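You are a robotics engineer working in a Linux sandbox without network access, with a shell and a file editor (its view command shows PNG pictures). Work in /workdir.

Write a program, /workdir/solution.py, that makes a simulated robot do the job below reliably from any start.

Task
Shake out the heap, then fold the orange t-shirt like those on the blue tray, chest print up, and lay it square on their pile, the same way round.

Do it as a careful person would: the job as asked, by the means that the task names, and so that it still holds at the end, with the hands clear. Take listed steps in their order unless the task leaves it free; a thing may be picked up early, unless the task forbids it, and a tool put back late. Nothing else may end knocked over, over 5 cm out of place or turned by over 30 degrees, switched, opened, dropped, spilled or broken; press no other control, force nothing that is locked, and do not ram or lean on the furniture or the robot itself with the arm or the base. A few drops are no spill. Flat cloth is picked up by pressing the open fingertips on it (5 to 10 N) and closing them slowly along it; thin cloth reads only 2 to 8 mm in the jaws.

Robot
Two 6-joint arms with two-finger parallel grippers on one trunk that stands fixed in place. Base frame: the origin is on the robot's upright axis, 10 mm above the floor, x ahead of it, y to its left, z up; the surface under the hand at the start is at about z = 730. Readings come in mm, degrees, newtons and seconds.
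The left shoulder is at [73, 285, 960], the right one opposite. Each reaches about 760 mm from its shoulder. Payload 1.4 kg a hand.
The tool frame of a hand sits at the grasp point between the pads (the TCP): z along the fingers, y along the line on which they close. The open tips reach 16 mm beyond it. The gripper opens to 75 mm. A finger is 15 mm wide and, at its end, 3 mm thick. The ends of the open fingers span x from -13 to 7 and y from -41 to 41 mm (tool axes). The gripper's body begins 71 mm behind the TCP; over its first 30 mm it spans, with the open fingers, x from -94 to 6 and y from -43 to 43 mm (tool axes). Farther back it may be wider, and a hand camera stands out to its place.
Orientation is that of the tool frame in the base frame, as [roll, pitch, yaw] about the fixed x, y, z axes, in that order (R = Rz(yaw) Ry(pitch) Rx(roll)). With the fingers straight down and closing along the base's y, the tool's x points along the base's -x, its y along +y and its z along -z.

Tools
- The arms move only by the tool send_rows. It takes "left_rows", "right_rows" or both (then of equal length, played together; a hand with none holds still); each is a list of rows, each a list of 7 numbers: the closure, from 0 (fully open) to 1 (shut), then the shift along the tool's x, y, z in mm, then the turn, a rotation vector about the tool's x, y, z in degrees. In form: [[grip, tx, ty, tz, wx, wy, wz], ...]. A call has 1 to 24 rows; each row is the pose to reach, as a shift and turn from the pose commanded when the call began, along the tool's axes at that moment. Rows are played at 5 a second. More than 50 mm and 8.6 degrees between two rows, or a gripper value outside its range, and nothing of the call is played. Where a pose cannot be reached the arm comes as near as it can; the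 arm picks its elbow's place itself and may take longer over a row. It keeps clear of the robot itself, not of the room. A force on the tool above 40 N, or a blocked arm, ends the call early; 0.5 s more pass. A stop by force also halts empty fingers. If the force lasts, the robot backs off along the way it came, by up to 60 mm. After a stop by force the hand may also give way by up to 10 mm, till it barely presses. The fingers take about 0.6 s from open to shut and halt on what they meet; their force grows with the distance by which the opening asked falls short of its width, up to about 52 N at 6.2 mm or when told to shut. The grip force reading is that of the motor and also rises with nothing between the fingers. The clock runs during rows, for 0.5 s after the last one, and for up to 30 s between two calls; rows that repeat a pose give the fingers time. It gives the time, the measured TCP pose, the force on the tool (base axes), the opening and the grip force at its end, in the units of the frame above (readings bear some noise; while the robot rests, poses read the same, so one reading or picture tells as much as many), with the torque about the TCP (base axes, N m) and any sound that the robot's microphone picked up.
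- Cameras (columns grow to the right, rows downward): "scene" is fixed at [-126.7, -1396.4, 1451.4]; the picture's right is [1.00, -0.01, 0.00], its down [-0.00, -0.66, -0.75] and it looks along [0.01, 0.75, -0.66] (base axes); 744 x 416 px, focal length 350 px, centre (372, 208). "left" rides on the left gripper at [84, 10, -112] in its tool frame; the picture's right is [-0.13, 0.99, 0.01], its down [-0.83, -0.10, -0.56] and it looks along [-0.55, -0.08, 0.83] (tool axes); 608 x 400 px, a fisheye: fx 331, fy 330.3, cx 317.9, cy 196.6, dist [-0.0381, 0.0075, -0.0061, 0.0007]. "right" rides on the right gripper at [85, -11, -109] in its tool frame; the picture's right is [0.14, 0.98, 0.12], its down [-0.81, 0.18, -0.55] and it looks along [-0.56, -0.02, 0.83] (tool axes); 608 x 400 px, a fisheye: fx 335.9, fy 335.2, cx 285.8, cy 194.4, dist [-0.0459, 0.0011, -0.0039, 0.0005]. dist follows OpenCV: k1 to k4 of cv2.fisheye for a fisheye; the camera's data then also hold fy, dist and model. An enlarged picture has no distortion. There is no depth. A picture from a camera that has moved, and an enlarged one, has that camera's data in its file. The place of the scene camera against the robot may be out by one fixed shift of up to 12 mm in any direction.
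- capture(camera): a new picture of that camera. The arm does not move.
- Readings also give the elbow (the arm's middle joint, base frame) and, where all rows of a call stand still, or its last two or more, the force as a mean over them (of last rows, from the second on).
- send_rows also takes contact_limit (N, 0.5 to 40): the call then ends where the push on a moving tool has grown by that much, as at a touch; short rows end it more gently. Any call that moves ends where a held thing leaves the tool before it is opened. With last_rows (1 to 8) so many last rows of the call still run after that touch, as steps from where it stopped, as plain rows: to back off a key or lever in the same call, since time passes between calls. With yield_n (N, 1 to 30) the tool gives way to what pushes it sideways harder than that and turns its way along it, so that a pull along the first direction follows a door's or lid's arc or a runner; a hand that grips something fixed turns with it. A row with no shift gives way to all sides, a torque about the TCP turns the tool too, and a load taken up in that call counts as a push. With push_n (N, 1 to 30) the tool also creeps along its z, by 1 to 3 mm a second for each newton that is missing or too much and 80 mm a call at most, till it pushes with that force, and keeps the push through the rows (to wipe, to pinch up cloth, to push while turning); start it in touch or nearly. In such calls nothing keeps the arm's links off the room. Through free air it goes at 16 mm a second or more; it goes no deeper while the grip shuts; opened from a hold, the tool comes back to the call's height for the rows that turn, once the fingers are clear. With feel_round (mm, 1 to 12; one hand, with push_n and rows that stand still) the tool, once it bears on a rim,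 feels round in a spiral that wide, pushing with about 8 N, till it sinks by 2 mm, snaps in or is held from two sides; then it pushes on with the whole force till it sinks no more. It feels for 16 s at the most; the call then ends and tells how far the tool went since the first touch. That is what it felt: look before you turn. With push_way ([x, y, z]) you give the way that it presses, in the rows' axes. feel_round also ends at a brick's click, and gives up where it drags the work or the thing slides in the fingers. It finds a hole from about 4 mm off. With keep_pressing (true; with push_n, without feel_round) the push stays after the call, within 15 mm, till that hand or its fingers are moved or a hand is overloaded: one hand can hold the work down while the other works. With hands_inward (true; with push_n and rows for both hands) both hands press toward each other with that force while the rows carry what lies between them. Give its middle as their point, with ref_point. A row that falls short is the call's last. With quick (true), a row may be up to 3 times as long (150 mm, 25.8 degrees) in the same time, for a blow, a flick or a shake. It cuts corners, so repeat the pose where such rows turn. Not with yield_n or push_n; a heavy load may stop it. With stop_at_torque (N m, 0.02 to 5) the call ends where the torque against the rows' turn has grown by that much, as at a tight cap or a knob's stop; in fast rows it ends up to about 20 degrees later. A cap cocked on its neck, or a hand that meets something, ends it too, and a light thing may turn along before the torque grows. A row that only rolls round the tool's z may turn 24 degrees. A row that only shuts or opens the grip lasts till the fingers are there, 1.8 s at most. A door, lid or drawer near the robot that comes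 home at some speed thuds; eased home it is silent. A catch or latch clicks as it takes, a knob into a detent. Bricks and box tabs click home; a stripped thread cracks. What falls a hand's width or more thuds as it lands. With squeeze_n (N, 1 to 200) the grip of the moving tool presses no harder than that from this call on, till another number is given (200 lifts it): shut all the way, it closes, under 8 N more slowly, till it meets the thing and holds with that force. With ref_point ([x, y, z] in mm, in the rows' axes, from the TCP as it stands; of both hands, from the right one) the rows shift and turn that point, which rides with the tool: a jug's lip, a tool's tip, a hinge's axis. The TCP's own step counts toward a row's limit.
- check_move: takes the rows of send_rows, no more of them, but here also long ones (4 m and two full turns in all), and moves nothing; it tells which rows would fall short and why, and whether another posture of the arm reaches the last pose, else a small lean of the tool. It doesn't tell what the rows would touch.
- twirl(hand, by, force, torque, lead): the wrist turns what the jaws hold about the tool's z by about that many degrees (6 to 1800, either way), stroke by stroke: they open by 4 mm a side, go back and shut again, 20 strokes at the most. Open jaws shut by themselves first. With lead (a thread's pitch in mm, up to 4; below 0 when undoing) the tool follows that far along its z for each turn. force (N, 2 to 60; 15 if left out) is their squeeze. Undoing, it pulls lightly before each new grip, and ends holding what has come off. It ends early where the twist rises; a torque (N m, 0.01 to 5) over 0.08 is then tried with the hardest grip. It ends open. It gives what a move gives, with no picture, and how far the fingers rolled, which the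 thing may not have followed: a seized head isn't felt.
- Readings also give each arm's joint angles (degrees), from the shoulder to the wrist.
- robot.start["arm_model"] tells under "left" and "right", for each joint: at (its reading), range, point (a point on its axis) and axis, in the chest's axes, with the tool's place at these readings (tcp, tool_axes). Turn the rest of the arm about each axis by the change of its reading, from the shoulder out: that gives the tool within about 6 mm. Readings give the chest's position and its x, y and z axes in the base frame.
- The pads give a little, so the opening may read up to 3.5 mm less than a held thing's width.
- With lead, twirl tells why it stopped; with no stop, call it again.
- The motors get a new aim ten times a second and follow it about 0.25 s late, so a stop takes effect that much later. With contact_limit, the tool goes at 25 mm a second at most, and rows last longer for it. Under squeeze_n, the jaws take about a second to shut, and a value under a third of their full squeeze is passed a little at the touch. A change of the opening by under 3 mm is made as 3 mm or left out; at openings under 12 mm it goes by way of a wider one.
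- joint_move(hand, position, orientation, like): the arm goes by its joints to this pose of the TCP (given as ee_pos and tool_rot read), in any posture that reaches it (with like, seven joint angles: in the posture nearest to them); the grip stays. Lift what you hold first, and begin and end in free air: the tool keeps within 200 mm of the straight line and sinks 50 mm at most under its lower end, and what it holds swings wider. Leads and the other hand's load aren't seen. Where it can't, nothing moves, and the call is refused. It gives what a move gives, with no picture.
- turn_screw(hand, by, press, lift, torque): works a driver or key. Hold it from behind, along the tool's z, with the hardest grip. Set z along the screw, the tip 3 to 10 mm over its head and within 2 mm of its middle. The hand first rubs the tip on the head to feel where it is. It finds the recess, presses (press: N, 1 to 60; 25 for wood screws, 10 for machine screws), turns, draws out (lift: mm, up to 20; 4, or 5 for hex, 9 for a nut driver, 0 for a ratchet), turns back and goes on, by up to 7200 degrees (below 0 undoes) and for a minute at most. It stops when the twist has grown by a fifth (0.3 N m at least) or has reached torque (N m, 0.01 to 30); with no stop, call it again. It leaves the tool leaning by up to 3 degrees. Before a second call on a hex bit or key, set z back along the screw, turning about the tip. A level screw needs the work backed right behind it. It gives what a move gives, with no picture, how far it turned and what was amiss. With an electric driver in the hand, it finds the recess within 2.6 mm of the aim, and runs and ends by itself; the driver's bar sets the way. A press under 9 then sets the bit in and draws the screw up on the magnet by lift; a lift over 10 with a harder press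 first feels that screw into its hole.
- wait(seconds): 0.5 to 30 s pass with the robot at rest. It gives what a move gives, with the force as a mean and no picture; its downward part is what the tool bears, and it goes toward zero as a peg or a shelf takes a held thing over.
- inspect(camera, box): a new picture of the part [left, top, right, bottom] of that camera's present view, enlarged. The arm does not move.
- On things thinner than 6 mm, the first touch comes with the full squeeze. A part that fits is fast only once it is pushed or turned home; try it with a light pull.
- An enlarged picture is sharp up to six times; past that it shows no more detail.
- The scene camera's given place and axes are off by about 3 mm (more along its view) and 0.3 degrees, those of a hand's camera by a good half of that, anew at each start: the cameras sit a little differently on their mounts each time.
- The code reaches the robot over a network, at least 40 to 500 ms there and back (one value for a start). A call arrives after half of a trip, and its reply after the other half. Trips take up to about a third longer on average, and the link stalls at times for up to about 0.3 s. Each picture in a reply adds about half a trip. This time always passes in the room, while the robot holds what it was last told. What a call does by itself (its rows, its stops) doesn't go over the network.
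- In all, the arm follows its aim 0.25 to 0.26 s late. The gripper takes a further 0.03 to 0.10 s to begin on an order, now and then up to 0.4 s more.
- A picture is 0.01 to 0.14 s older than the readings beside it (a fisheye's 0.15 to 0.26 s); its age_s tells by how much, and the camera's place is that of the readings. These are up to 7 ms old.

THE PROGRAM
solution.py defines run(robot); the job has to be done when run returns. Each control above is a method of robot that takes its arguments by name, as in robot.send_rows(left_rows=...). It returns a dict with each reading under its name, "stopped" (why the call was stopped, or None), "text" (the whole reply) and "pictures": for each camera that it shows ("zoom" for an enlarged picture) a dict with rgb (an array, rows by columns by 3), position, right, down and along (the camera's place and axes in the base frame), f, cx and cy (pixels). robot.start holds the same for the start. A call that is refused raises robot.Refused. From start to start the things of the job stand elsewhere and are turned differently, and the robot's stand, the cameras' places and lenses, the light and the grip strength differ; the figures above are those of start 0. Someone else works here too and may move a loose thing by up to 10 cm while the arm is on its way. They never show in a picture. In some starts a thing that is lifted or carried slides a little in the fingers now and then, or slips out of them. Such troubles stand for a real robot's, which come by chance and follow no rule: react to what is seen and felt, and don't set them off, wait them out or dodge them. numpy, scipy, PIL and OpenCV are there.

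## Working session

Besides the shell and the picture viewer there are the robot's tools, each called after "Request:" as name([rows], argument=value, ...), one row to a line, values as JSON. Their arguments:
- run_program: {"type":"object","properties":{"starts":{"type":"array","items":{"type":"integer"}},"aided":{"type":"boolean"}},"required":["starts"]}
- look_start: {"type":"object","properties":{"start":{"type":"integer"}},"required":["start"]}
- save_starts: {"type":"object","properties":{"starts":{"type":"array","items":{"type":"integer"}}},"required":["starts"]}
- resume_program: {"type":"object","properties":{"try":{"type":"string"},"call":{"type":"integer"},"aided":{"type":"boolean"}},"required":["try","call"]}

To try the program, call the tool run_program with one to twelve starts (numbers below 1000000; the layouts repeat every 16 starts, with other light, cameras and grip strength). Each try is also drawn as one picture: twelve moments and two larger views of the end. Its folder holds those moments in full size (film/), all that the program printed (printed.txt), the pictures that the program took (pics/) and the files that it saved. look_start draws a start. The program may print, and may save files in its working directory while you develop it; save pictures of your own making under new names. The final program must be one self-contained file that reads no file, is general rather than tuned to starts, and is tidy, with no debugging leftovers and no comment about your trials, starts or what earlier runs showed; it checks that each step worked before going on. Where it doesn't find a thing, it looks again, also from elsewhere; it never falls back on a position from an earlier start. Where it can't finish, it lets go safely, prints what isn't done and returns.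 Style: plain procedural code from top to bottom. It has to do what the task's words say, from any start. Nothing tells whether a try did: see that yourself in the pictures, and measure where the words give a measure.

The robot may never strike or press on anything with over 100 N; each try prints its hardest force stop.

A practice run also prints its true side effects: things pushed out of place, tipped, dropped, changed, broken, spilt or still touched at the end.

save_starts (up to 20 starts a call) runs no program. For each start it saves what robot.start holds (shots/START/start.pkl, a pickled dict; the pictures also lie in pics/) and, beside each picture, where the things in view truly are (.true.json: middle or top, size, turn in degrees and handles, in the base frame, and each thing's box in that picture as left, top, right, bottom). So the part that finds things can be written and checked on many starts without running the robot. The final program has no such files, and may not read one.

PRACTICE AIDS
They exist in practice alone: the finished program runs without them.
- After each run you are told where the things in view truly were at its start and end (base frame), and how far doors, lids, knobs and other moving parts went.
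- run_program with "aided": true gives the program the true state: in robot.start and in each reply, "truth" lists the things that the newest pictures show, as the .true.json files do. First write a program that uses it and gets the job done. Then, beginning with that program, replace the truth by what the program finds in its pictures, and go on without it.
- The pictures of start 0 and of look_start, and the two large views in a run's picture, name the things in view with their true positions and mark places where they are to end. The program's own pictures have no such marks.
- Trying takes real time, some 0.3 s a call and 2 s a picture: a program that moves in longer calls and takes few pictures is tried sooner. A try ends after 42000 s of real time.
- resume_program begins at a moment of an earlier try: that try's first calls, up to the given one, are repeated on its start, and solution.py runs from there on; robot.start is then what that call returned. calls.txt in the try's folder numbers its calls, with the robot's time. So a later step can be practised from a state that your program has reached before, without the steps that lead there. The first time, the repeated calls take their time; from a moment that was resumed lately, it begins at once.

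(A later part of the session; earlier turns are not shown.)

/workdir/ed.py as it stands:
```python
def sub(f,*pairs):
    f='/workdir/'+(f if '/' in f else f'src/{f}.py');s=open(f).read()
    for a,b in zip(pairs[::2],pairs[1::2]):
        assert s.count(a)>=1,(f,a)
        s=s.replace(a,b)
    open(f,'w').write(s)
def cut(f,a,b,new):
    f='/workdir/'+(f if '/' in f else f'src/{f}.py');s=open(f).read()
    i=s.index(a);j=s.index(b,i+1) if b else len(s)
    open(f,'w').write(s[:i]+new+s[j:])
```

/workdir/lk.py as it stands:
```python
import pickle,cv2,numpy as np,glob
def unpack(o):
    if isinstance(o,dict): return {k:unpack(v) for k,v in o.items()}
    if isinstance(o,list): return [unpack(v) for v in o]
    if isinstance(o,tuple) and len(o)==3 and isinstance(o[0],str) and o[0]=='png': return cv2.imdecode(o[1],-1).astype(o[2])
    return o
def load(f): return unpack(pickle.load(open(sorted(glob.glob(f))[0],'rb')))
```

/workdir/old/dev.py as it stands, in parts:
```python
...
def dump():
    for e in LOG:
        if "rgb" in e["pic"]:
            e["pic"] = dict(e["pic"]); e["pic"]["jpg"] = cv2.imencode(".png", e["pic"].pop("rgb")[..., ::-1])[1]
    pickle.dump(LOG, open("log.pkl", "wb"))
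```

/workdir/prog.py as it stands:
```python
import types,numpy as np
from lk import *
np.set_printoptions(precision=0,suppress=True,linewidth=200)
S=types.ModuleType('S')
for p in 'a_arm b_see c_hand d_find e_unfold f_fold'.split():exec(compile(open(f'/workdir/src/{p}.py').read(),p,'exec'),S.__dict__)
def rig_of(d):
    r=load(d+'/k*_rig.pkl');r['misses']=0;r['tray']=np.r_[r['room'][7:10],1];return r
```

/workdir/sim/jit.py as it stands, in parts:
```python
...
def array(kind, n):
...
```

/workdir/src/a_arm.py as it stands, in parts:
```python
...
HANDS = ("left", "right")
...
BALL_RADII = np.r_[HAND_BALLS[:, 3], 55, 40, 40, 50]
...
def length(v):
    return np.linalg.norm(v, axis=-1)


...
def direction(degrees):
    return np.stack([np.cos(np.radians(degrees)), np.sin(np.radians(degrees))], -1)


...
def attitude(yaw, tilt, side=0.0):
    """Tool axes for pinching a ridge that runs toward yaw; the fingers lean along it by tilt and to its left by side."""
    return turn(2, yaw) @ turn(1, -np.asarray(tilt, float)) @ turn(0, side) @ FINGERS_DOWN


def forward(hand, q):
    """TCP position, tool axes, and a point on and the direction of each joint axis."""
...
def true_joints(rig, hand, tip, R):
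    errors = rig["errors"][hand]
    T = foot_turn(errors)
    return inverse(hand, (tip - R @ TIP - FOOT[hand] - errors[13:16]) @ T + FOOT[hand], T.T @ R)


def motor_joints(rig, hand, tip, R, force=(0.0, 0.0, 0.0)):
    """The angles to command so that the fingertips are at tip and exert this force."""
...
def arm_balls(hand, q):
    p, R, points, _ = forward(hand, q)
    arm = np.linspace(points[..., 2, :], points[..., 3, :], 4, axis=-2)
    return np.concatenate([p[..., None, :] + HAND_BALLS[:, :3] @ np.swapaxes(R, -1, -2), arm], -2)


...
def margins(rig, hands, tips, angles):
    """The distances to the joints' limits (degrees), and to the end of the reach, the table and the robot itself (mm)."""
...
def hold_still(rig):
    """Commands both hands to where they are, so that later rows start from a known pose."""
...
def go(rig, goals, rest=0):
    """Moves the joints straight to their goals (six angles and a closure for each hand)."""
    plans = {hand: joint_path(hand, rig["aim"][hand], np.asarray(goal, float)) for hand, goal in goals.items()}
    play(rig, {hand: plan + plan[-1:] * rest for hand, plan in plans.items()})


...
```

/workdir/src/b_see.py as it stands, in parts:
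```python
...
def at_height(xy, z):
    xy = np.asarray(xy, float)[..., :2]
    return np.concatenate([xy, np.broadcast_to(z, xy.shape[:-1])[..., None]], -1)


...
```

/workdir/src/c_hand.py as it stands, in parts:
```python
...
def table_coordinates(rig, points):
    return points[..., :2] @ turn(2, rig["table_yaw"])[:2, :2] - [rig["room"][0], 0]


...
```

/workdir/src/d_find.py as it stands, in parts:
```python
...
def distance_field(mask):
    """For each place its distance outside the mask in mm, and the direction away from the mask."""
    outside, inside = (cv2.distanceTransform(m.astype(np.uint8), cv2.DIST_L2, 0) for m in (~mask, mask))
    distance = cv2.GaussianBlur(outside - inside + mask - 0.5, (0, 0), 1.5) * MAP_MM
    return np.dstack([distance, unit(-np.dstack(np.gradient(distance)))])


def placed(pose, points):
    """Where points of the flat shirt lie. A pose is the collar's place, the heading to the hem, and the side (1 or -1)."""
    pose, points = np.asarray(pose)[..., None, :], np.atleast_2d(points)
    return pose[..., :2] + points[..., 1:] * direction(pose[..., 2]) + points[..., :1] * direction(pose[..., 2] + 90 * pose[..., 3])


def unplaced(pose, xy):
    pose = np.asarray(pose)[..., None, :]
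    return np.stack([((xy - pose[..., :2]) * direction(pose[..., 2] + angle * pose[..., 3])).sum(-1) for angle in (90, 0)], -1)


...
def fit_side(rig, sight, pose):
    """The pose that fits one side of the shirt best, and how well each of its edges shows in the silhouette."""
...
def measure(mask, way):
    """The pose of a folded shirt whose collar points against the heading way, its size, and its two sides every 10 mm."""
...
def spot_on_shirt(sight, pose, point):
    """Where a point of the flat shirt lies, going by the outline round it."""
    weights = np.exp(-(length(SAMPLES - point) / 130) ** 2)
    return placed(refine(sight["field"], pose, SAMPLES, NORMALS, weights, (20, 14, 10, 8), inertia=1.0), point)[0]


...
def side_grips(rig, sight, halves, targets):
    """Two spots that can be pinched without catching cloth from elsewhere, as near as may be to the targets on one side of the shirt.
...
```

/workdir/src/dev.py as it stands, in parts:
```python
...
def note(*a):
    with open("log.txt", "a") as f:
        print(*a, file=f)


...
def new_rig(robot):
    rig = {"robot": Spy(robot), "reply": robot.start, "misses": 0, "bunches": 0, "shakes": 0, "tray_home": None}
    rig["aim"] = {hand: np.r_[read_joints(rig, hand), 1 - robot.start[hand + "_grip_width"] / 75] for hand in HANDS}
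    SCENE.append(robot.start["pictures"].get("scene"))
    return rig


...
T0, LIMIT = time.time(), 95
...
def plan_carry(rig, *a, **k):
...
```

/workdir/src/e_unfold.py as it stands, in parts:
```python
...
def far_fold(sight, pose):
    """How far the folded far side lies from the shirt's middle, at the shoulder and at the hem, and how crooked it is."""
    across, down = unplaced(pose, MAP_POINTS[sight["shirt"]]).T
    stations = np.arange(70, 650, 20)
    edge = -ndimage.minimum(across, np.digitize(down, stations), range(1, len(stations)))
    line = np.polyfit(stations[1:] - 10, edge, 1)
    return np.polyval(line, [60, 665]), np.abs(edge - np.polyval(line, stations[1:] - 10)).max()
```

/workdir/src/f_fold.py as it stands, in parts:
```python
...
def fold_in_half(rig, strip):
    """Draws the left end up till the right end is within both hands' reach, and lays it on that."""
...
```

View /workdir/v/m.jpg

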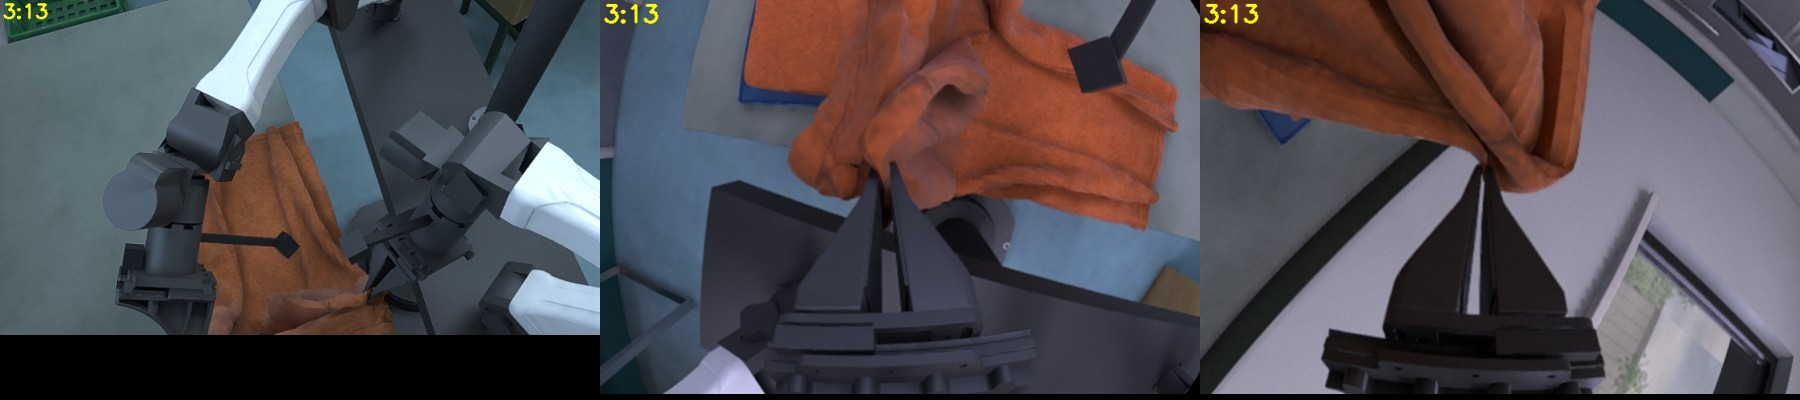

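```bash
cd /workdir && export OMP_NUM_THREADS=1; cat > tq.py <<'EOF'
from prog import *
import re
D=pickle.load(open('v/sights_012.pkl','rb'));F={**pickle.load(open('v/fits_0.pkl','rb')),**pickle.load(open('v/fits_1.pkl','rb'))}
s=D[3,12];rig=s['rig']
def carry(rig,path,ridges,leans=0.0,**k):
    p=S.plan_carry(rig,S.HANDS,path,ridges,leans)
    for r in [3,4,5,6,13,16,17,18,19,20,21]:
        B=[S.arm_balls(h,S.motor_joints(rig,h,p['path'][r,i],S.attitude(*p['angles'][r,i]))) for i,h in enumerate(S.HANDS)]
        G=S.length(B[0][:,None]-B[1])-S.BALL_RADII-S.BALL_RADII[:,None];o=np.argsort(G.ravel())[:4]
        print(r,p['path'][r].ravel(),p['angles'][r].ravel(),[(int(k//11),int(k%11),int(G.ravel()[k])) for k in o])
S.carry=carry;S.fold_in_half(rig,S.measure(s['shirt'],266.39))
def pose_of(key):
    s=D[key];s['field']=S.distance_field(s['shirt']);return s,S.fit_side(s['rig'],s,S.side_grips(s['rig'],s,F[key][0],S.SIDE_GRIPS)[3])[0]
for n,i in [(4,9),(4,11),(4,17),(6,11),(6,16),(5,7),(5,9),(4,8),(4,10),(4,16),(5,8),(5,10),(6,15)]:
    log=open(f'runs/012_start{n}/log.txt').read();sp=np.array(re.search(rf'LOOK {i}\n(?:(?!LOOK).)*?PLAN (\w+)[^\[]*\[([^\]]*)\]',log,re.S)[2].split(),float).reshape(2,3)[:,:2]
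    s,pose=pose_of((n,i));uv=S.unplaced(pose,sp);uv=uv[np.argsort(uv[:,1])]
    uv=np.array([2*p-S.unplaced(pose,S.spot_on_shirt(s,pose,p)[None])[0] for p in uv])
    s,pose=pose_of((n,i+1));far,cr=S.far_fold(s,pose);print(n,i,uv.ravel(),far,round(cr),uv[:,0]-far,'tip depth',S.table_coordinates(s['rig'],S.placed(pose,[[362,165],[0,0],[-far[0],60]])).ravel())
EOF
python3 tq.py
```

```text
3 [285.  36. 751. 483.  62. 751.] [-165.    6.    0.   13.   27.    0.] [(5, 6, 0), (5, 5, 0), (6, 5, 19), (5, 2, 23)]
4 [285.  36. 731. 483.  62. 731.] [-165.    6.   -0.   13.   28.    0.] [(5, 6, 0), (5, 5, 2), (5, 2, 20), (6, 5, 21)]
5 [285.  36. 756. 483.  62. 756.] [-162.    7.   -2.   12.   28.    8.] [(5, 6, 13), (5, 5, 14), (5, 2, 20), (6, 5, 28)]
6 [282.  57. 798. 481.  83. 798.] [-162.    0.   -1.    9.   25.   15.] [(5, 5, 22), (5, 6, 33), (5, 2, 41), (6, 5, 43)]
13 [ 258.  244. 1011.  456.  269. 1011.] [-162.  -30.   -5.  -13.   22.   63.] [(0, 5, 73), (1, 5, 89), (2, 5, 94), (5, 5, 106)]
16 [282.  60. 986. 480.  86. 986.] [-170.  -19.   -5.   -0.   12.   51.] [(5, 5, 77), (0, 5, 99), (2, 5, 104), (1, 5, 107)]
17 [291. -11. 940. 489.  15. 940.] [-171.  -16.   -7.    2.   10.   48.] [(5, 5, 68), (4, 7, 85), (10, 7, 88), (2, 7, 92)]
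18 [299. -76. 883. 498. -50. 883.] [-172.  -14.   -7.    3.    8.   47.] [(10, 7, 45), (5, 5, 61), (4, 7, 63), (2, 7, 88)]
19 [ 306. -127.  826.  504. -101.  826.] [-173.  -13.   -7.    4.    7.   46.] [(10, 7, 27), (5, 5, 57), (4, 7, 63), (10, 8, 92)]
20 [ 310. -158.  780.  508. -133.  780.] [-174.  -12.   -6.    5.    6.   45.] [(10, 7, 28), (5, 5, 55), (4, 7, 71), (6, 5, 96)]
21 [ 311. -167.  759.  510. -141.  759.] [-175.  -12.   -5.    5.    6.   44.] [(10, 7, 34), (5, 5, 56), (4, 7, 77), (6, 5, 97)]
4 9 [169.  66. 181. 657.] [173. 168.] 3 [-3. 13.] tip depth [ -38. -400.  325. -562.  497. -500.]
4 11 [168.  65. 181. 657.] [165. 163.] 2 [ 3. 17.] tip depth [ -29. -401.  334. -563.  499. -502.]
4 17 [166.  65. 181. 657.] [158. 163.] 3 [ 8. 18.] tip depth [ -20. -415.  346. -570.  502. -505.]
6 11 [166.  65. 181. 657.] [159. 152.] 5 [ 7. 29.] tip depth [ -8. -32. 363. 110. 518.  41.]
6 16 [168.  65. 180. 657.] [156. 162.] 4 [12. 18.] tip depth [ -22. -386.  336. -561.  494. -505.]
5 7 [162.  63. 228. 661.] [167. 175.] 7 [-5. 52.] tip depth [   4. -455.  384. -574.  542. -494.]
5 9 [163.  64. 228. 661.] [172. 170.] 6 [-9. 58.] tip depth [  -1. -434.  376. -563.  541. -487.]
4 8 [208.  98. 223. 655.] [201. 209.] 7 [ 6. 14.] tip depth [ -65. -413.  296. -580.  497. -521.]
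4 10 [200.  93. 226. 643.] [203. 203.] 6 [-3. 23.] tip depth [ -57. -421.  308. -579.  510. -516.]
4 16 [203.  84. 225. 653.] [197. 203.] 5 [ 5. 22.] tip depth [ -55. -420.  311. -577.  507. -513.]
5 8 [194.  87. 226. 635.] [197. 199.] 2 [-4. 28.] tip depth [ -30. -457.  349. -580.  538. -498.]
5 10 [194.  85. 227. 636.] [181. 206.] 6 [12. 21.] tip depth [ -19. -468.  362. -582.  534. -497.]
6 15 [210.  92. 225. 653.] [198. 189.] 5 [12. 36.] tip depth [ -80. -362.  256. -573.  461. -540.]
```

```bash
cd /workdir && export OMP_NUM_THREADS=1; mkdir -p old/probes; mv src/e3.py src/e3a.py src/e4.py src/e5.py old/probes/; cat > old/probes/e6.py <<'EOF'


def run(robot):
    import re
    rig = new_rig(robot)
    hold_still(rig)
    go(rig, {"left": np.r_[20, 10, 90, 70, 0, 0, 1.], "right": np.r_[-20, 10, 90, 70, 0, 0, 1.]})
    rig.update(errors={h: np.zeros(24) for h in HANDS}, table_z=735)
    rng, out = np.random.default_rng(1), []

    def check(qs, ds):
        rows = {}
        for h, q, s in zip(HANDS, qs, (1, -1)):
            p0, R0 = forward(h, rig["aim"][h])[:2]
            seq = [q + s * d * np.eye(6)[0] for d in ds]
            rows[h + "_rows"] = [np.r_[1, (p - p0) @ R0, Rotation.from_matrix(R0.T @ R).as_rotvec(degrees=True)].tolist()
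                                 for p, R in (forward(h, x)[:2] for x in list(np.linspace(rig["aim"][h][:6], seq[0], 4)[1:3]) + seq)]
        text = robot.check_move(**rows)["text"]
        hits = [int(x) - 3 for x in re.findall(r"rows? (\d+)[^;()]*?meet the other", text)]
        return (min(hits) if hits else None), text

    while time.time() - T0 < 200:
        y = rng.uniform(-300, 350)
        line = rng.choice([170, 150, 90, 10], p=[.5, .2, .2, .1]) + rng.normal(0, 10)
        tips = at_height([rng.uniform(350, 500), y] + np.outer([1, -1], direction(line)) * 108, 738 + rng.choice([0, 0, 150, 300]))
        angles = np.c_[rng.uniform(-180, 180, 2), rng.normal(0, 28, (2, 2))]
        if margins(rig, HANDS, tips, angles)[:70].min() < 3:
            continue
        qs = [true_joints(rig, h, tips[i], attitude(*angles[i])) for i, h in enumerate(HANDS)]
        try:
            ds = np.linspace(26, -16, 22)
            k, text = check(qs, ds)
            if len(out) < 3:
                note(k, text[:500])
            if k is None or k < 1:
                continue
            ds = np.r_[26, np.linspace(ds[k - 1] + 0.5, ds[k], 11)]
            k, text = check(qs, ds)
            out.append((qs, ds, k, text))
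        except robot.Refused as e:
            note("REFUSED", str(e)[:200])
    pickle.dump(out, open("meet.pkl", "wb"))
EOF
./build.sh src/a_arm.py src/b_see.py src/c_hand.py src/d_find.py src/dev.py old/probes/e6.py
```

```text
(no output)
```

Request:
run_program(starts=[1], aided=true)

```text
start 1: the program ran to its end; ended at 69 s after 686 calls; force stops 0; side effects: none; picture: runs/013_start1/film.png
truly, at the start (base frame, mm): orange t-shirt middle [434.0, -290.0, 774.0], its own corners (two of the hem, then the upper outer ends) [[516.0, -186.0, 735.0], [496.0, -222.0, 735.0], [382.0, -182.0, 739.0], [437.0, -193.0, 735.0]], the middle of its top edge [401.0, -361.0, 760.0], 15% lying open
truly, at the end (base frame, mm): orange t-shirt middle [434.0, -290.0, 774.0], its own corners (two of the hem, then the upper outer ends) [[516.0, -186.0, 735.0], [496.0, -222.0, 735.0], [382.0, -182.0, 739.0], [437.0, -193.0, 735.0]], the middle of its top edge [401.0, -361.0, 760.0], 15% lying open; folded orange t-shirt middle [512.0, 351.0, 766.0]; folded orange t-shirt middle [509.0, 343.0, 747.0]; shirt tray middle [514.0, 347.0, 740.0], turned -76.0 degrees
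```

```bash
cd /workdir && head -8 runs/013_start1/log.txt | cut -c1-420; python3 -c "
import pickle
o=pickle.load(open('runs/013_start1/meet.pkl','rb'));print(len(o),[x[2] for x in o][:40]);print(o[0][3][:500])"
```

```text
[3.6 +3.6 w2/3] send_rows n7 Q  l: [359.2 404.7 992.6] F[0.8 0.2 1.5] g0.0/36.6 r: [ 354.9 -407.4  991.8] F[-2.3  0.  -0.9] g0.0/40.9
None every row is in reach
None left hand would fall short: row 24 (row 24: the arm would meet the robot's body; short by 9.0 mm and 1.0 degrees; no clear posture reaches the last pose from here; it does with the tool turned by [1.0, 13.0, -8.0] degrees about the base axes)
None every row is in reach
21 right hand would fall short: row 24 (row 24: the arm would meet the other arm; short by 3.0 mm and 0.0 degrees; another posture of the arm reaches the last pose)
17 left hand would fall short: row 21 (row 21: the arm would meet the other arm; short by 10.0 mm and 1.0 degrees; another posture of the arm reaches the last pose)
right hand would fall short: row 20, 21 (row 20: the arm would meet the other arm; short by 7.0 mm and 1.0 degrees; another posture of the arm reaches the last pose)
None every row is in reach
235 [None, None, None, None, 10, None, None, 10, None, None, None, None, None, None, None, 8, None, 8, None, None, None, None, None, None, 3, None, 11, None, None, None, 6, None, None, None, None, None, None, 4, None, None]
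every row is in reach
```

```bash
cd /workdir && export OMP_NUM_THREADS=1; cat > tq.py <<'EOF'
from prog import *
import collections
o=pickle.load(open('runs/013_start1/meet.pkl','rb'));T=collections.defaultdict(list)
for qs,ds,k,text in o:
    d=ds[-1 if k is None else k];B=[S.arm_balls(h,q+s*d*np.eye(6)[0]) for h,q,s in zip(S.HANDS,qs,(1,-1))]
    G=S.length(B[0][:,None]-B[1])-S.BALL_RADII-S.BALL_RADII[:,None];j=G.argmin()
    T[k is None,tuple(sorted((int(j//11),int(j%11))))].append(int(G.min()))
for k in sorted(T):print(k,sorted(T[k]))
print(collections.Counter(x[3][:40] for x in o if x[2] is None).most_common(4))
EOF
python3 tq.py
```

```text
(False, (0, 0)) [-10]
(False, (0, 4)) [19, 70]
(False, (1, 5)) [-10]
(False, (2, 2)) [-57, -38, -34, -8, 6, 14, 19]
(False, (2, 3)) [-32, -15, 0]
(False, (2, 4)) [-20, -18, -17, -9, 6]
(False, (2, 5)) [-29, -18, -10, 7, 9]
(False, (2, 7)) [25]
(False, (2, 10)) [15]
(False, (3, 3)) [-64, 29]
(False, (3, 4)) [21]
(False, (3, 5)) [-12]
(False, (3, 6)) [-43]
(False, (3, 10)) [-5]
(False, (4, 4)) [0]
(False, (4, 5)) [-54, -39, -24, -19, -8, -7, 12, 25]
(False, (4, 7)) [26]
(False, (4, 9)) [4, 4]
(False, (4, 10)) [-1]
(False, (5, 5)) [-30, 2]
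(False, (7, 10)) [14, 17, 32]
(False, (8, 10)) [31]
(False, (9, 10)) [-21, -16, 15]
(True, (0, 5)) [-34]
(True, (1, 2)) [-39, 9]
(True, (1, 3)) [-79]
(True, (1, 4)) [-9, -6]
(True, (1, 5)) [-49, -45, -24, 96]
(True, (2, 2)) [-45, -37, -32, -31, -27, -26, -24, -23, -4]
(True, (2, 3)) [-80, -74, -72, -67, -60, -59, -57, -56, -46, -41, -35, -27, -27, -22, -8, -7, 8, 24]
(True, (2, 4)) [-52, -39, -37, -36, -35, -27, -24, -18, -18, -12, -1, 0, 0, 2, 2, 6, 10, 11, 15]
(True, (2, 5)) [-63, -49, -49, -45, -43, -41, -37, -34, -24, -22, -13, -11, -8, 3, 9, 14]
(True, (2, 6)) [-63, -35]
(True, (2, 8)) [39]
(True, (3, 3)) [-62, -55, -46, -42, -35, -32, -30, -21, -19, 43]
(True, (3, 4)) [-51, -40, -37, -36, -31, -28, -23, -20, -15, -1, 19]
(True, (3, 5)) [-57, -53, -40, -34, -30, -18]
(True, (3, 6)) [-39, -1]
(True, (3, 7)) [16, 122]
(True, (3, 9)) [-4]
(True, (3, 10)) [14]
(True, (4, 4)) [-36, -34, -32, -29, -21, -20, -19, -19, -17, -11, -9, -6, -6, -3, 14]
(True, (4, 5)) [-63, -43, -34, -25, -23, 17, 19, 23, 24, 31, 37]
(True, (4, 7)) [18, 24, 35, 35, 40, 66]
(True, (4, 8)) [-8, 14, 18]
(True, (4, 9)) [12]
(True, (4, 10)) [-19, 21]
(True, (5, 5)) [-1, 28]
(True, (5, 6)) [-20, -12, -10, 7]
(True, (5, 9)) [78]
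(True, (5, 10)) [-26]
(True, (7, 9)) [15]
(True, (7, 10)) [-14, -7, -6, -3, -3, 1, 7, 23, 25, 37, 42, 101]
(True, (8, 10)) [-32, -30, -27, -22, -19, -18, -18, -15, -11, -3, 8, 8, 26]
(True, (10, 10)) [-12]
[('every row is in reach', 170), ('left hand would fall short: row 4, 5, 6,', 7), ('right hand would fall short: row 4, 11 (', 1), ('right hand would fall short: row 4, 5, 6', 1)]
```

```bash
cd /workdir && cat > /tmp/e.py <<'EOF'
from ed import *
sub('old/probes/e6.py','< 200:','< 240:','np.r_[26, np.linspace(ds[k - 1] + 0.5, ds[k], 11)]','np.r_[26, np.linspace(ds[k - 1] + 1, ds[k] - 2, 21)]','default_rng(1)','default_rng(int(robot.start["left_ee_pos"][0] * 10))','rng.uniform(-300, 350)','rng.uniform(-300, rng.choice([350, 0]))')
EOF
PYTHONPATH=/workdir python3 /tmp/e.py; ./build.sh src/a_arm.py src/b_see.py src/c_hand.py src/d_find.py src/dev.py old/probes/e6.py
```

```text
(no output)
```

Request:
run_program(starts=[1,2,3,4], aided=true)

```text
start 1: the program ran to its end; ended at 82 s after 836 calls; force stops 0; side effects: none; picture: runs/014_start1/film.png
truly, at the start (base frame, mm): orange t-shirt middle [434.0, -290.0, 774.0], its own corners (two of the hem, then the upper outer ends) [[516.0, -186.0, 735.0], [496.0, -222.0, 735.0], [382.0, -182.0, 739.0], [437.0, -193.0, 735.0]], the middle of its top edge [401.0, -361.0, 760.0], 15% lying open
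truly, at the end (base frame, mm): orange t-shirt middle [434.0, -290.0, 774.0], its own corners (two of the hem, then the upper outer ends) [[516.0, -186.0, 735.0], [496.0, -222.0, 735.0], [382.0, -182.0, 739.0], [437.0, -193.0, 735.0]], the middle of its top edge [401.0, -361.0, 760.0], 15% lying open; folded orange t-shirt middle [512.0, 351.0, 766.0]; folded orange t-shirt middle [509.0, 343.0, 747.0]; shirt tray middle [514.0, 347.0, 740.0], turned -76.0 degrees

start 2: the program ran to its end; ended at 87 s after 773 calls; force stops 0; side effects: none; picture: runs/014_start2/film.png
truly, at the start (base frame, mm): orange t-shirt middle [443.0, -206.0, 769.0], its own corners (two of the hem, then the upper outer ends) [[455.0, -157.0, 747.0], [428.0, -265.0, 750.0], [264.0, -199.0, 738.0], [533.0, -177.0, 738.0]], the middle of its top edge [370.0, -287.0, 739.0], 17% lying open; folded orange t-shirt middle [454.0, 377.0, 769.0]; folded orange t-shirt middle [447.0, 372.0, 750.0]; shirt tray middle [453.0, 373.0, 743.0], turned -101.0 degrees
truly, at the end (base frame, mm): orange t-shirt middle [443.0, -206.0, 769.0], its own corners (two of the hem, then the upper outer ends) [[455.0, -157.0, 747.0], [428.0, -265.0, 750.0], [264.0, -199.0, 738.0], [533.0, -177.0, 738.0]], the middle of its top edge [370.0, -287.0, 739.0], 17% lying open; folded orange t-shirt middle [454.0, 377.0, 769.0]; folded orange t-shirt middle [447.0, 372.0, 750.0]; shirt tray middle [453.0, 373.0, 743.0], turned -101.0 degrees

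start 3: the program ran to its end; ended at 89 s after 791 calls; force stops 0; side effects: none; picture: runs/014_start3/film.png
truly, at the start (base frame, mm): orange t-shirt middle [482.0, -255.0, 774.0], its own corners (two of the hem, then the upper outer ends) [[535.0, -164.0, 733.0], [521.0, -200.0, 733.0], [372.0, -214.0, 733.0], [468.0, -172.0, 732.0]], the middle of its top edge [465.0, -318.0, 756.0], 13% lying open; folded orange t-shirt middle [478.0, 383.0, 763.0]; folded orange t-shirt middle [474.0, 376.0, 744.0]; shirt tray middle [479.0, 379.0, 737.0], turned -79.0 degrees
truly, at the end (base frame, mm): orange t-shirt middle [482.0, -255.0, 774.0], its own corners (two of the hem, then the upper outer ends) [[535.0, -164.0, 733.0], [521.0, -200.0, 733.0], [372.0, -214.0, 733.0], [468.0, -172.0, 732.0]], the middle of its top edge [465.0, -318.0, 756.0], 13% lying open; folded orange t-shirt middle [478.0, 383.0, 763.0]; folded orange t-shirt middle [474.0, 376.0, 744.0]; shirt tray middle [479.0, 379.0, 737.0], turned -79.0 degrees

start 4: the program ran to its end; ended at 92 s after 798 calls; force stops 0; side effects: none; picture: runs/014_start4/film.png
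truly, at the start (base frame, mm): orange t-shirt middle [501.0, -322.0, 776.0], its own corners (two of the hem, then the upper outer ends) [[457.0, -378.0, 735.0], [474.0, -330.0, 735.0], [590.0, -371.0, 740.0], [442.0, -411.0, 735.0]], the middle of its top edge [418.0, -236.0, 737.0], 13% lying open
truly, at the end (base frame, mm): orange t-shirt middle [501.0, -322.0, 776.0], its own corners (two of the hem, then the upper outer ends) [[457.0, -378.0, 735.0], [474.0, -330.0, 735.0], [590.0, -371.0, 740.0], [442.0, -411.0, 735.0]], the middle of its top edge [418.0, -236.0, 737.0], 13% lying open; folded orange t-shirt middle [519.0, 356.0, 766.0]; folded orange t-shirt middle [514.0, 349.0, 747.0]; shirt tray middle [520.0, 352.0, 739.0], turned -82.0 degrees
```

```bash
cd /workdir; cat b.sh; wc -l src/*.py; cat src/a_arm.py
```

```text
#!/bin/bash
cd /workdir; ./build.sh src/a_arm.py src/b_see.py src/c_hand.py src/d_find.py src/e_unfold.py src/f_fold.py src/dev.py src/g_main.py src/dev2.py
  267 src/a_arm.py
  239 src/b_see.py
  158 src/c_hand.py
  273 src/d_find.py
  133 src/dev.py
   11 src/dev2.py
  141 src/e_unfold.py
  148 src/f_fold.py
   77 src/g_main.py
 1447 total
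import itertools

import numpy as np
import cv2
from scipy import linalg, ndimage, optimize
from scipy.spatial.transform import Rotation

HANDS = ("left", "right")
MIRROR = np.array([-1, 1, 1, 1, -1, -1])

# Arm geometry in mm and degrees, joint stiffness in N m per radian.
FOOT = {"left": np.array([60.0, 300.0, 960.0]), "right": np.array([60.0, -300.0, 960.0])}
FEET = np.array([FOOT[hand] for hand in HANDS])
SHOULDER, UPPER, FORE, FORE_BEND, WRIST, FINGER, TCP_OFFSET = 20.0, 264.0, 252.2, 13.77, 74.1, 166.2, 44.3
Q_MIN = np.array([-140.0, -88.0, 25.0, -88.0, -88.0, -118.0])
Q_MAX = np.array([140.0, 118.0, 165.0, 88.0, 88.0, 118.0])
STIFFNESS = np.array([80.0, 80.0, 80.0, 10.0, 10.0, 10.0])
LINK_MASS = np.array([0.0, 1.3, 0.9, 0.45, 0.35, 0.6])
TIP = np.array([3.0, 0.0, 16.0])
HAND_CORNERS = np.array([[102, 0, -95], [102, 0, -128], [-94, 60, -71], [-94, -60, -71], [6, 60, -71], [6, -60, -71]], float)
HAND_BALLS = np.array([[-5, 0, -10, 28], [-35, 0, -55, 45], [-44, 30, -95, 52], [-44, -30, -95, 52], [-60, 0, -165, 60],
                       [84, 0, -110, 28], [30, 0, -115, 20]], float)
BALL_RADII = np.r_[HAND_BALLS[:, 3], 55, 40, 40, 50]
# Front, half width and top of the trunk; front, half width and underside of the head.
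TRUNK, HEAD = (178.0, 490.0, 858.0), (50.0, 110.0, 1380.0)
FINGERS_DOWN = np.diag([-1.0, 1.0, -1.0])


class Trouble(Exception):
    """A step could not be carried out as planned."""


# ---------------------------------------------------------------- geometry

def unit(v):
    v = np.asarray(v, float)
    return v / np.maximum(np.linalg.norm(v, axis=-1, keepdims=True), 1e-9)


def length(v):
    return np.linalg.norm(v, axis=-1)


def heading(v):
    return np.degrees(np.arctan2(v[..., 1], v[..., 0]))


def direction(degrees):
    return np.stack([np.cos(np.radians(degrees)), np.sin(np.radians(degrees))], -1)


def wrap(degrees, period=360.0):
    return (degrees + period / 2) % period - period / 2


def turn(axis, degrees):
    """Rotation matrices about the axis x (0), y (1) or z (2)."""
    a = np.radians(np.asarray(degrees, float))
    i, j = (axis + 1) % 3, (axis + 2) % 3
    R = np.zeros(a.shape + (3, 3))
    R[..., axis, axis] = 1
    R[..., i, i] = R[..., j, j] = np.cos(a)
    R[..., j, i] = np.sin(a)
    R[..., i, j] = -np.sin(a)
    return R


def attitude(yaw, tilt, side=0.0):
    """Tool axes for pinching a ridge that runs toward yaw; the fingers lean along it by tilt and to its left by side."""
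    return turn(2, yaw) @ turn(1, -np.asarray(tilt, float)) @ turn(0, side) @ FINGERS_DOWN


def forward(hand, q):
    """TCP position, tool axes, and a point on and the direction of each joint axis."""
    A = turn(2, q[..., 0])
    upper, fore, B = (A @ turn(1, q[..., 1:last].sum(-1) - bend) for last, bend in ((2, 0), (3, FORE_BEND), (4, 0)))
    R = B @ turn(0, -q[..., 4]) @ turn(2, q[..., 5])
    none = np.zeros(A.shape[:-1])
    links = np.stack([none, SHOULDER * A[..., 0], UPPER * upper[..., 2], FORE * fore[..., 2], WRIST * B[..., 2], none], -2)
    points = FOOT[hand] + np.cumsum(links, -2)
    axes = np.stack([A[..., 2], A[..., 1], A[..., 1], A[..., 1], -B[..., 0], R[..., 2]], -2)
    return points[..., 5, :] + R @ [TCP_OFFSET, 0, FINGER], R, points, axes


def inverse(hand, p, R):
    """Joint angles for TCP poses; beyond the arm's length the elbow's angle falls below its range."""
    w = p - R @ [TCP_OFFSET, 0, FINGER] - FOOT[hand]
    q1 = heading(w)
    local = turn(2, -q1) @ R
    q5 = np.degrees(np.arcsin(np.clip(local[..., 1, 2], -1, 1)))
    lean = wrap(np.degrees(np.arctan2(local[..., 0, 2], local[..., 2, 2])) - 110) + 110
    r = length(w[..., :2]) - SHOULDER - WRIST * np.sin(np.radians(lean))
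    h = w[..., 2] - WRIST * np.cos(np.radians(lean))
    span = np.hypot(r, h)
    bend = np.arccos(np.clip((span ** 2 - UPPER ** 2 - FORE ** 2) / (2 * UPPER * FORE), -1, 1))
    q2 = np.degrees(np.arctan2(r, h) - np.arctan2(FORE * np.sin(bend), UPPER + FORE * np.cos(bend)))
    q3 = np.degrees(bend) + FORE_BEND - np.maximum(span - UPPER - FORE, 0)
    q6 = heading((turn(0, q5) @ turn(1, -lean) @ local)[..., :, 0])
    return np.stack([q1, q2, q3, lean - q2 - q3, q5, q6], -1)


def gravity_torque(R, points, axes):
    middles = np.array([points[0], points[1:3].mean(0), points[2:4].mean(0), points[4] + 40 * axes[4],
                        points[4] + 30 * R[:, 2], points[4] + R @ [5, 0, 85]])
    weights = np.outer(LINK_MASS, [0, 0, -9.81e-3])
    moments = np.cross(middles[None] - points[:, None], weights[None]) * np.triu(np.ones((6, 6)))[..., None]
    return (moments.sum(1) * axes).sum(1)


def joint_error(errors, torque):
    """True minus read joint angles: offsets, sag under gravity, and play in the wrist."""
    return errors[:6] + errors[6:12] * torque + np.eye(6)[4] * errors[12] * np.tanh(torque[4] / 0.05)


def foot_turn(errors):
    return turn(0, errors[16]) @ turn(1, errors[17])


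def true_pose(rig, hand, q):
    """Where the fingertips and the tool's axes truly are when the motors read q."""
    errors = rig["errors"][hand]
    p, R = forward(hand, q + joint_error(errors, gravity_torque(*forward(hand, q)[1:])))[:2]
    T = foot_turn(errors)
    return FOOT[hand] + errors[13:16] + T @ (p + R @ TIP - FOOT[hand]), T @ R


def true_joints(rig, hand, tip, R):
    errors = rig["errors"][hand]
    T = foot_turn(errors)
    return inverse(hand, (tip - R @ TIP - FOOT[hand] - errors[13:16]) @ T + FOOT[hand], T.T @ R)


def motor_joints(rig, hand, tip, R, force=(0.0, 0.0, 0.0)):
    """The angles to command so that the fingertips are at tip and exert this force."""
    q = true_joints(rig, hand, np.asarray(tip, float), R)
    p, R, points, axes = forward(hand, q)
    torque = np.cross(axes, p + R @ TIP - points) @ force / 1000
    q = q - joint_error(rig["errors"][hand], gravity_torque(R, points, axes)) + np.degrees(torque / STIFFNESS)
    return np.clip(q, Q_MIN + 0.5, Q_MAX - 0.5)


def arm_balls(hand, q):
    p, R, points, _ = forward(hand, q)
    arm = np.linspace(points[..., 2, :], points[..., 3, :], 4, axis=-2)
    return np.concatenate([p[..., None, :] + HAND_BALLS[:, :3] @ np.swapaxes(R, -1, -2), arm], -2)


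def gaps_between_arms(left_balls, right_balls):
    return (length(left_balls[..., None, :] - right_balls[..., None, :, :]) - BALL_RADII).min(-1) - BALL_RADII


def margins(rig, hands, tips, angles):
    """The distances to the joints' limits (degrees), and to the end of the reach, the table and the robot itself (mm)."""
    found, balls = [], []
    for i, hand in enumerate(hands):
        tip, R = tips[..., i, :], attitude(*np.moveaxis(angles[..., i, :], -1, 0))
        q = true_joints(rig, hand, tip, R)
        balls.append(arm_balls(hand, q))
        bend = q[..., 2:3] - FORE_BEND
        slack = UPPER + FORE - np.sqrt(UPPER ** 2 + FORE ** 2 + 2 * UPPER * FORE * np.cos(np.radians(bend)))
        q = q - rig["errors"][hand][:6]
        x, y, z = np.moveaxis(tip[..., None] + R @ (HAND_CORNERS - TIP).T, -2, 0)
        found += [np.where(bend > 0, slack, bend) - 2, np.delete(q - Q_MIN, 2, -1), Q_MAX - q, z - rig["table_z"] - 5,
                  np.max([x - TRUNK[0], np.abs(y) - TRUNK[1], z - TRUNK[2]], 0)]
        x, y, z = np.moveaxis(balls[-1], -1, 0)
        found.append((np.max([x - HEAD[0], np.abs(y) - HEAD[1], HEAD[2] - z], 0) - BALL_RADII) / 2)
    if len(hands) == 2:
        found.append(gaps_between_arms(*balls) / 2)
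    return np.concatenate(found, -1)


# ---------------------------------------------------------------- moving

def read_pose(reply, hand):
    R = Rotation.from_euler("xyz", reply[hand + "_tool_rot"], degrees=True).as_matrix()
    return np.array(reply[hand + "_ee_pos"], float), R


def read_joints(rig, hand):
    return inverse(hand, *read_pose(rig["reply"], hand))


def fingertips(rig, hand):
    return true_pose(rig, hand, read_joints(rig, hand))[0]


def hold_still(rig):
    """Commands both hands to where they are, so that later rows start from a known pose."""
    for hand in HANDS:
        reply = rig["reply"]
        rig["aim"][hand] = np.r_[read_joints(rig, hand), rig["aim"][hand][6]]
        try:
            rig["reply"] = rig["robot"].joint_move(hand=hand, position=list(reply[hand + "_ee_pos"]),
                                                   orientation=list(reply[hand + "_tool_rot"]), like=list(reply[hand + "_joint angles"]))
        except rig["robot"].Refused:
            pass


def step_size(hand, a, b):
    """The step between two sets of joint angles, as a share of the longest ordinary row."""
    (pa, Ra), (pb, Rb) = forward(hand, a)[:2], forward(hand, b)[:2]
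    return max(length(pa - pb) / 49, np.degrees(Rotation.from_matrix(Ra.T @ Rb).magnitude()) / 8.4, np.abs(a - b).max() / 15)


def play(rig, plans):
    """Plays rows of six joint angles and a closure, for one hand or both."""
    count = max(len(plan) for plan in plans.values())
    plans = {hand: np.array([rig["aim"][hand], *plan, *[plan[-1]] * (count - len(plan))]) for hand, plan in plans.items()}
    sizes = [max(step_size(hand, plan[i], plan[i + 1]) for hand, plan in plans.items()) for i in range(count)]
    times = []
    for i in range(count):
        parts = 1
        while any(step_size(hand, a, b) > 2.95 for hand, plan in plans.items() for a, b in itertools.pairwise(np.linspace(*plan[i:i + 2], parts + 1))):
            parts += 1
        times += list(np.linspace(i, i + 1, parts + 1)[1:])
    for first in range(0, len(times), 24):
        rows = {}
        for hand, plan in plans.items():
            p0, R0 = forward(hand, rig["aim"][hand])[:2]
            rows[hand + "_rows"] = []
            for row in np.stack([np.interp(times[first:first + 24], range(count + 1), column) for column in plan.T], 1):
                p, R = forward(hand, row)[:2]
                spin = Rotation.from_matrix(R0.T @ R).as_rotvec(degrees=True)
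                rows[hand + "_rows"].append(np.r_[np.clip(row[6], 0, 1), (p - p0) @ R0, spin].tolist())
                rig["aim"][hand] = row
        reply = rig["reply"] = rig["robot"].send_rows(quick=bool(max(sizes) > 1), **rows)
        if reply["stopped"] or "out of reach" in reply["text"]:
            for hand in plans:
                width = reply[hand + "_grip_width"]
                rig["aim"][hand][6] = 1 if width < 20 else 1 - width / 75
            hold_still(rig)
            raise Trouble(f"a move ended early ({reply['stopped'] or 'it fell short'})")


def joint_path(hand, start, goal, pace=1.6):
    steps = np.linspace(start[:6], goal[:6], 9)
    count = int(8 * max(step_size(hand, a, b) for a, b in zip(steps, steps[1:])) / pace) + 1
    count = max(count, int(np.abs(goal[:6] - start[:6]).max() / 20) + 1)
    return [np.r_[q, goal[6]] for q in np.linspace(start[:6], goal[:6], count + 1)[1:]]


def go(rig, goals, rest=0):
    """Moves the joints straight to their goals (six angles and a closure for each hand)."""
    plans = {hand: joint_path(hand, rig["aim"][hand], np.asarray(goal, float)) for hand, goal in goals.items()}
    play(rig, {hand: plan + plan[-1:] * rest for hand, plan in plans.items()})


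def plan_attitudes(rig, hands, path, wish, firmness):
    """Yaw, tilt and side along a path that keep all margins, change smoothly and stay near the wish; and their cost."""
    count = 3 * len(hands)
    steps = np.kron(np.diff(np.eye(len(path)), axis=0), np.eye(count))
    smooth, pull = 0.03 * steps.T @ steps, firmness.ravel() ** 2
    nudges = np.eye(count + 1, count, -1).reshape(count + 1, 1, -1, 3) * 0.3
    angles, outward = wish.copy(), path - [FOOT[hand] for hand in hands]
    leans = np.arange(0.0, 140, 5)
    wrists = np.stack([-outward[..., 2], length(outward[..., :2])], -1)[..., None, :] - (WRIST + FINGER) * direction(leans)
    needed = leans[np.argmin(np.maximum(length(wrists), 510), -1)][..., None]
    angles[:6, :, 0] += wrap(heading(outward[4]) - wish[4, :, 0]) * np.minimum(needed[4, :, 0] / 40, 1) * (firmness[4, :, 2] > 1)
    angles[..., 1:] = np.where(needed > 0, needed * direction(heading(outward) - angles[..., 0]), wish[..., 1:])
    for stride in np.geomspace(25, 1, 22):
        lacks = 2 * np.logaddexp(0, (6 - margins(rig, hands, path, angles + nudges)) / 2)
        J = np.moveaxis(lacks[1:] - lacks[0], 0, 1) / 0.3
        slope = pull * (angles - wish).ravel() + smooth @ angles.ravel() + (J @ lacks[0][..., None]).ravel()
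        curvature = np.diag(pull + 0.003) + smooth + linalg.block_diag(*(J @ np.swapaxes(J, 1, 2)))
        step = np.linalg.solve(curvature, -slope).reshape(angles.shape)
        angles += step / np.maximum(length(step) / stride, 1)[..., None]
    return angles, pull @ (angles - wish).ravel() ** 2 + angles.ravel() @ smooth @ angles.ravel() + (lacks[0] ** 2).sum()
```

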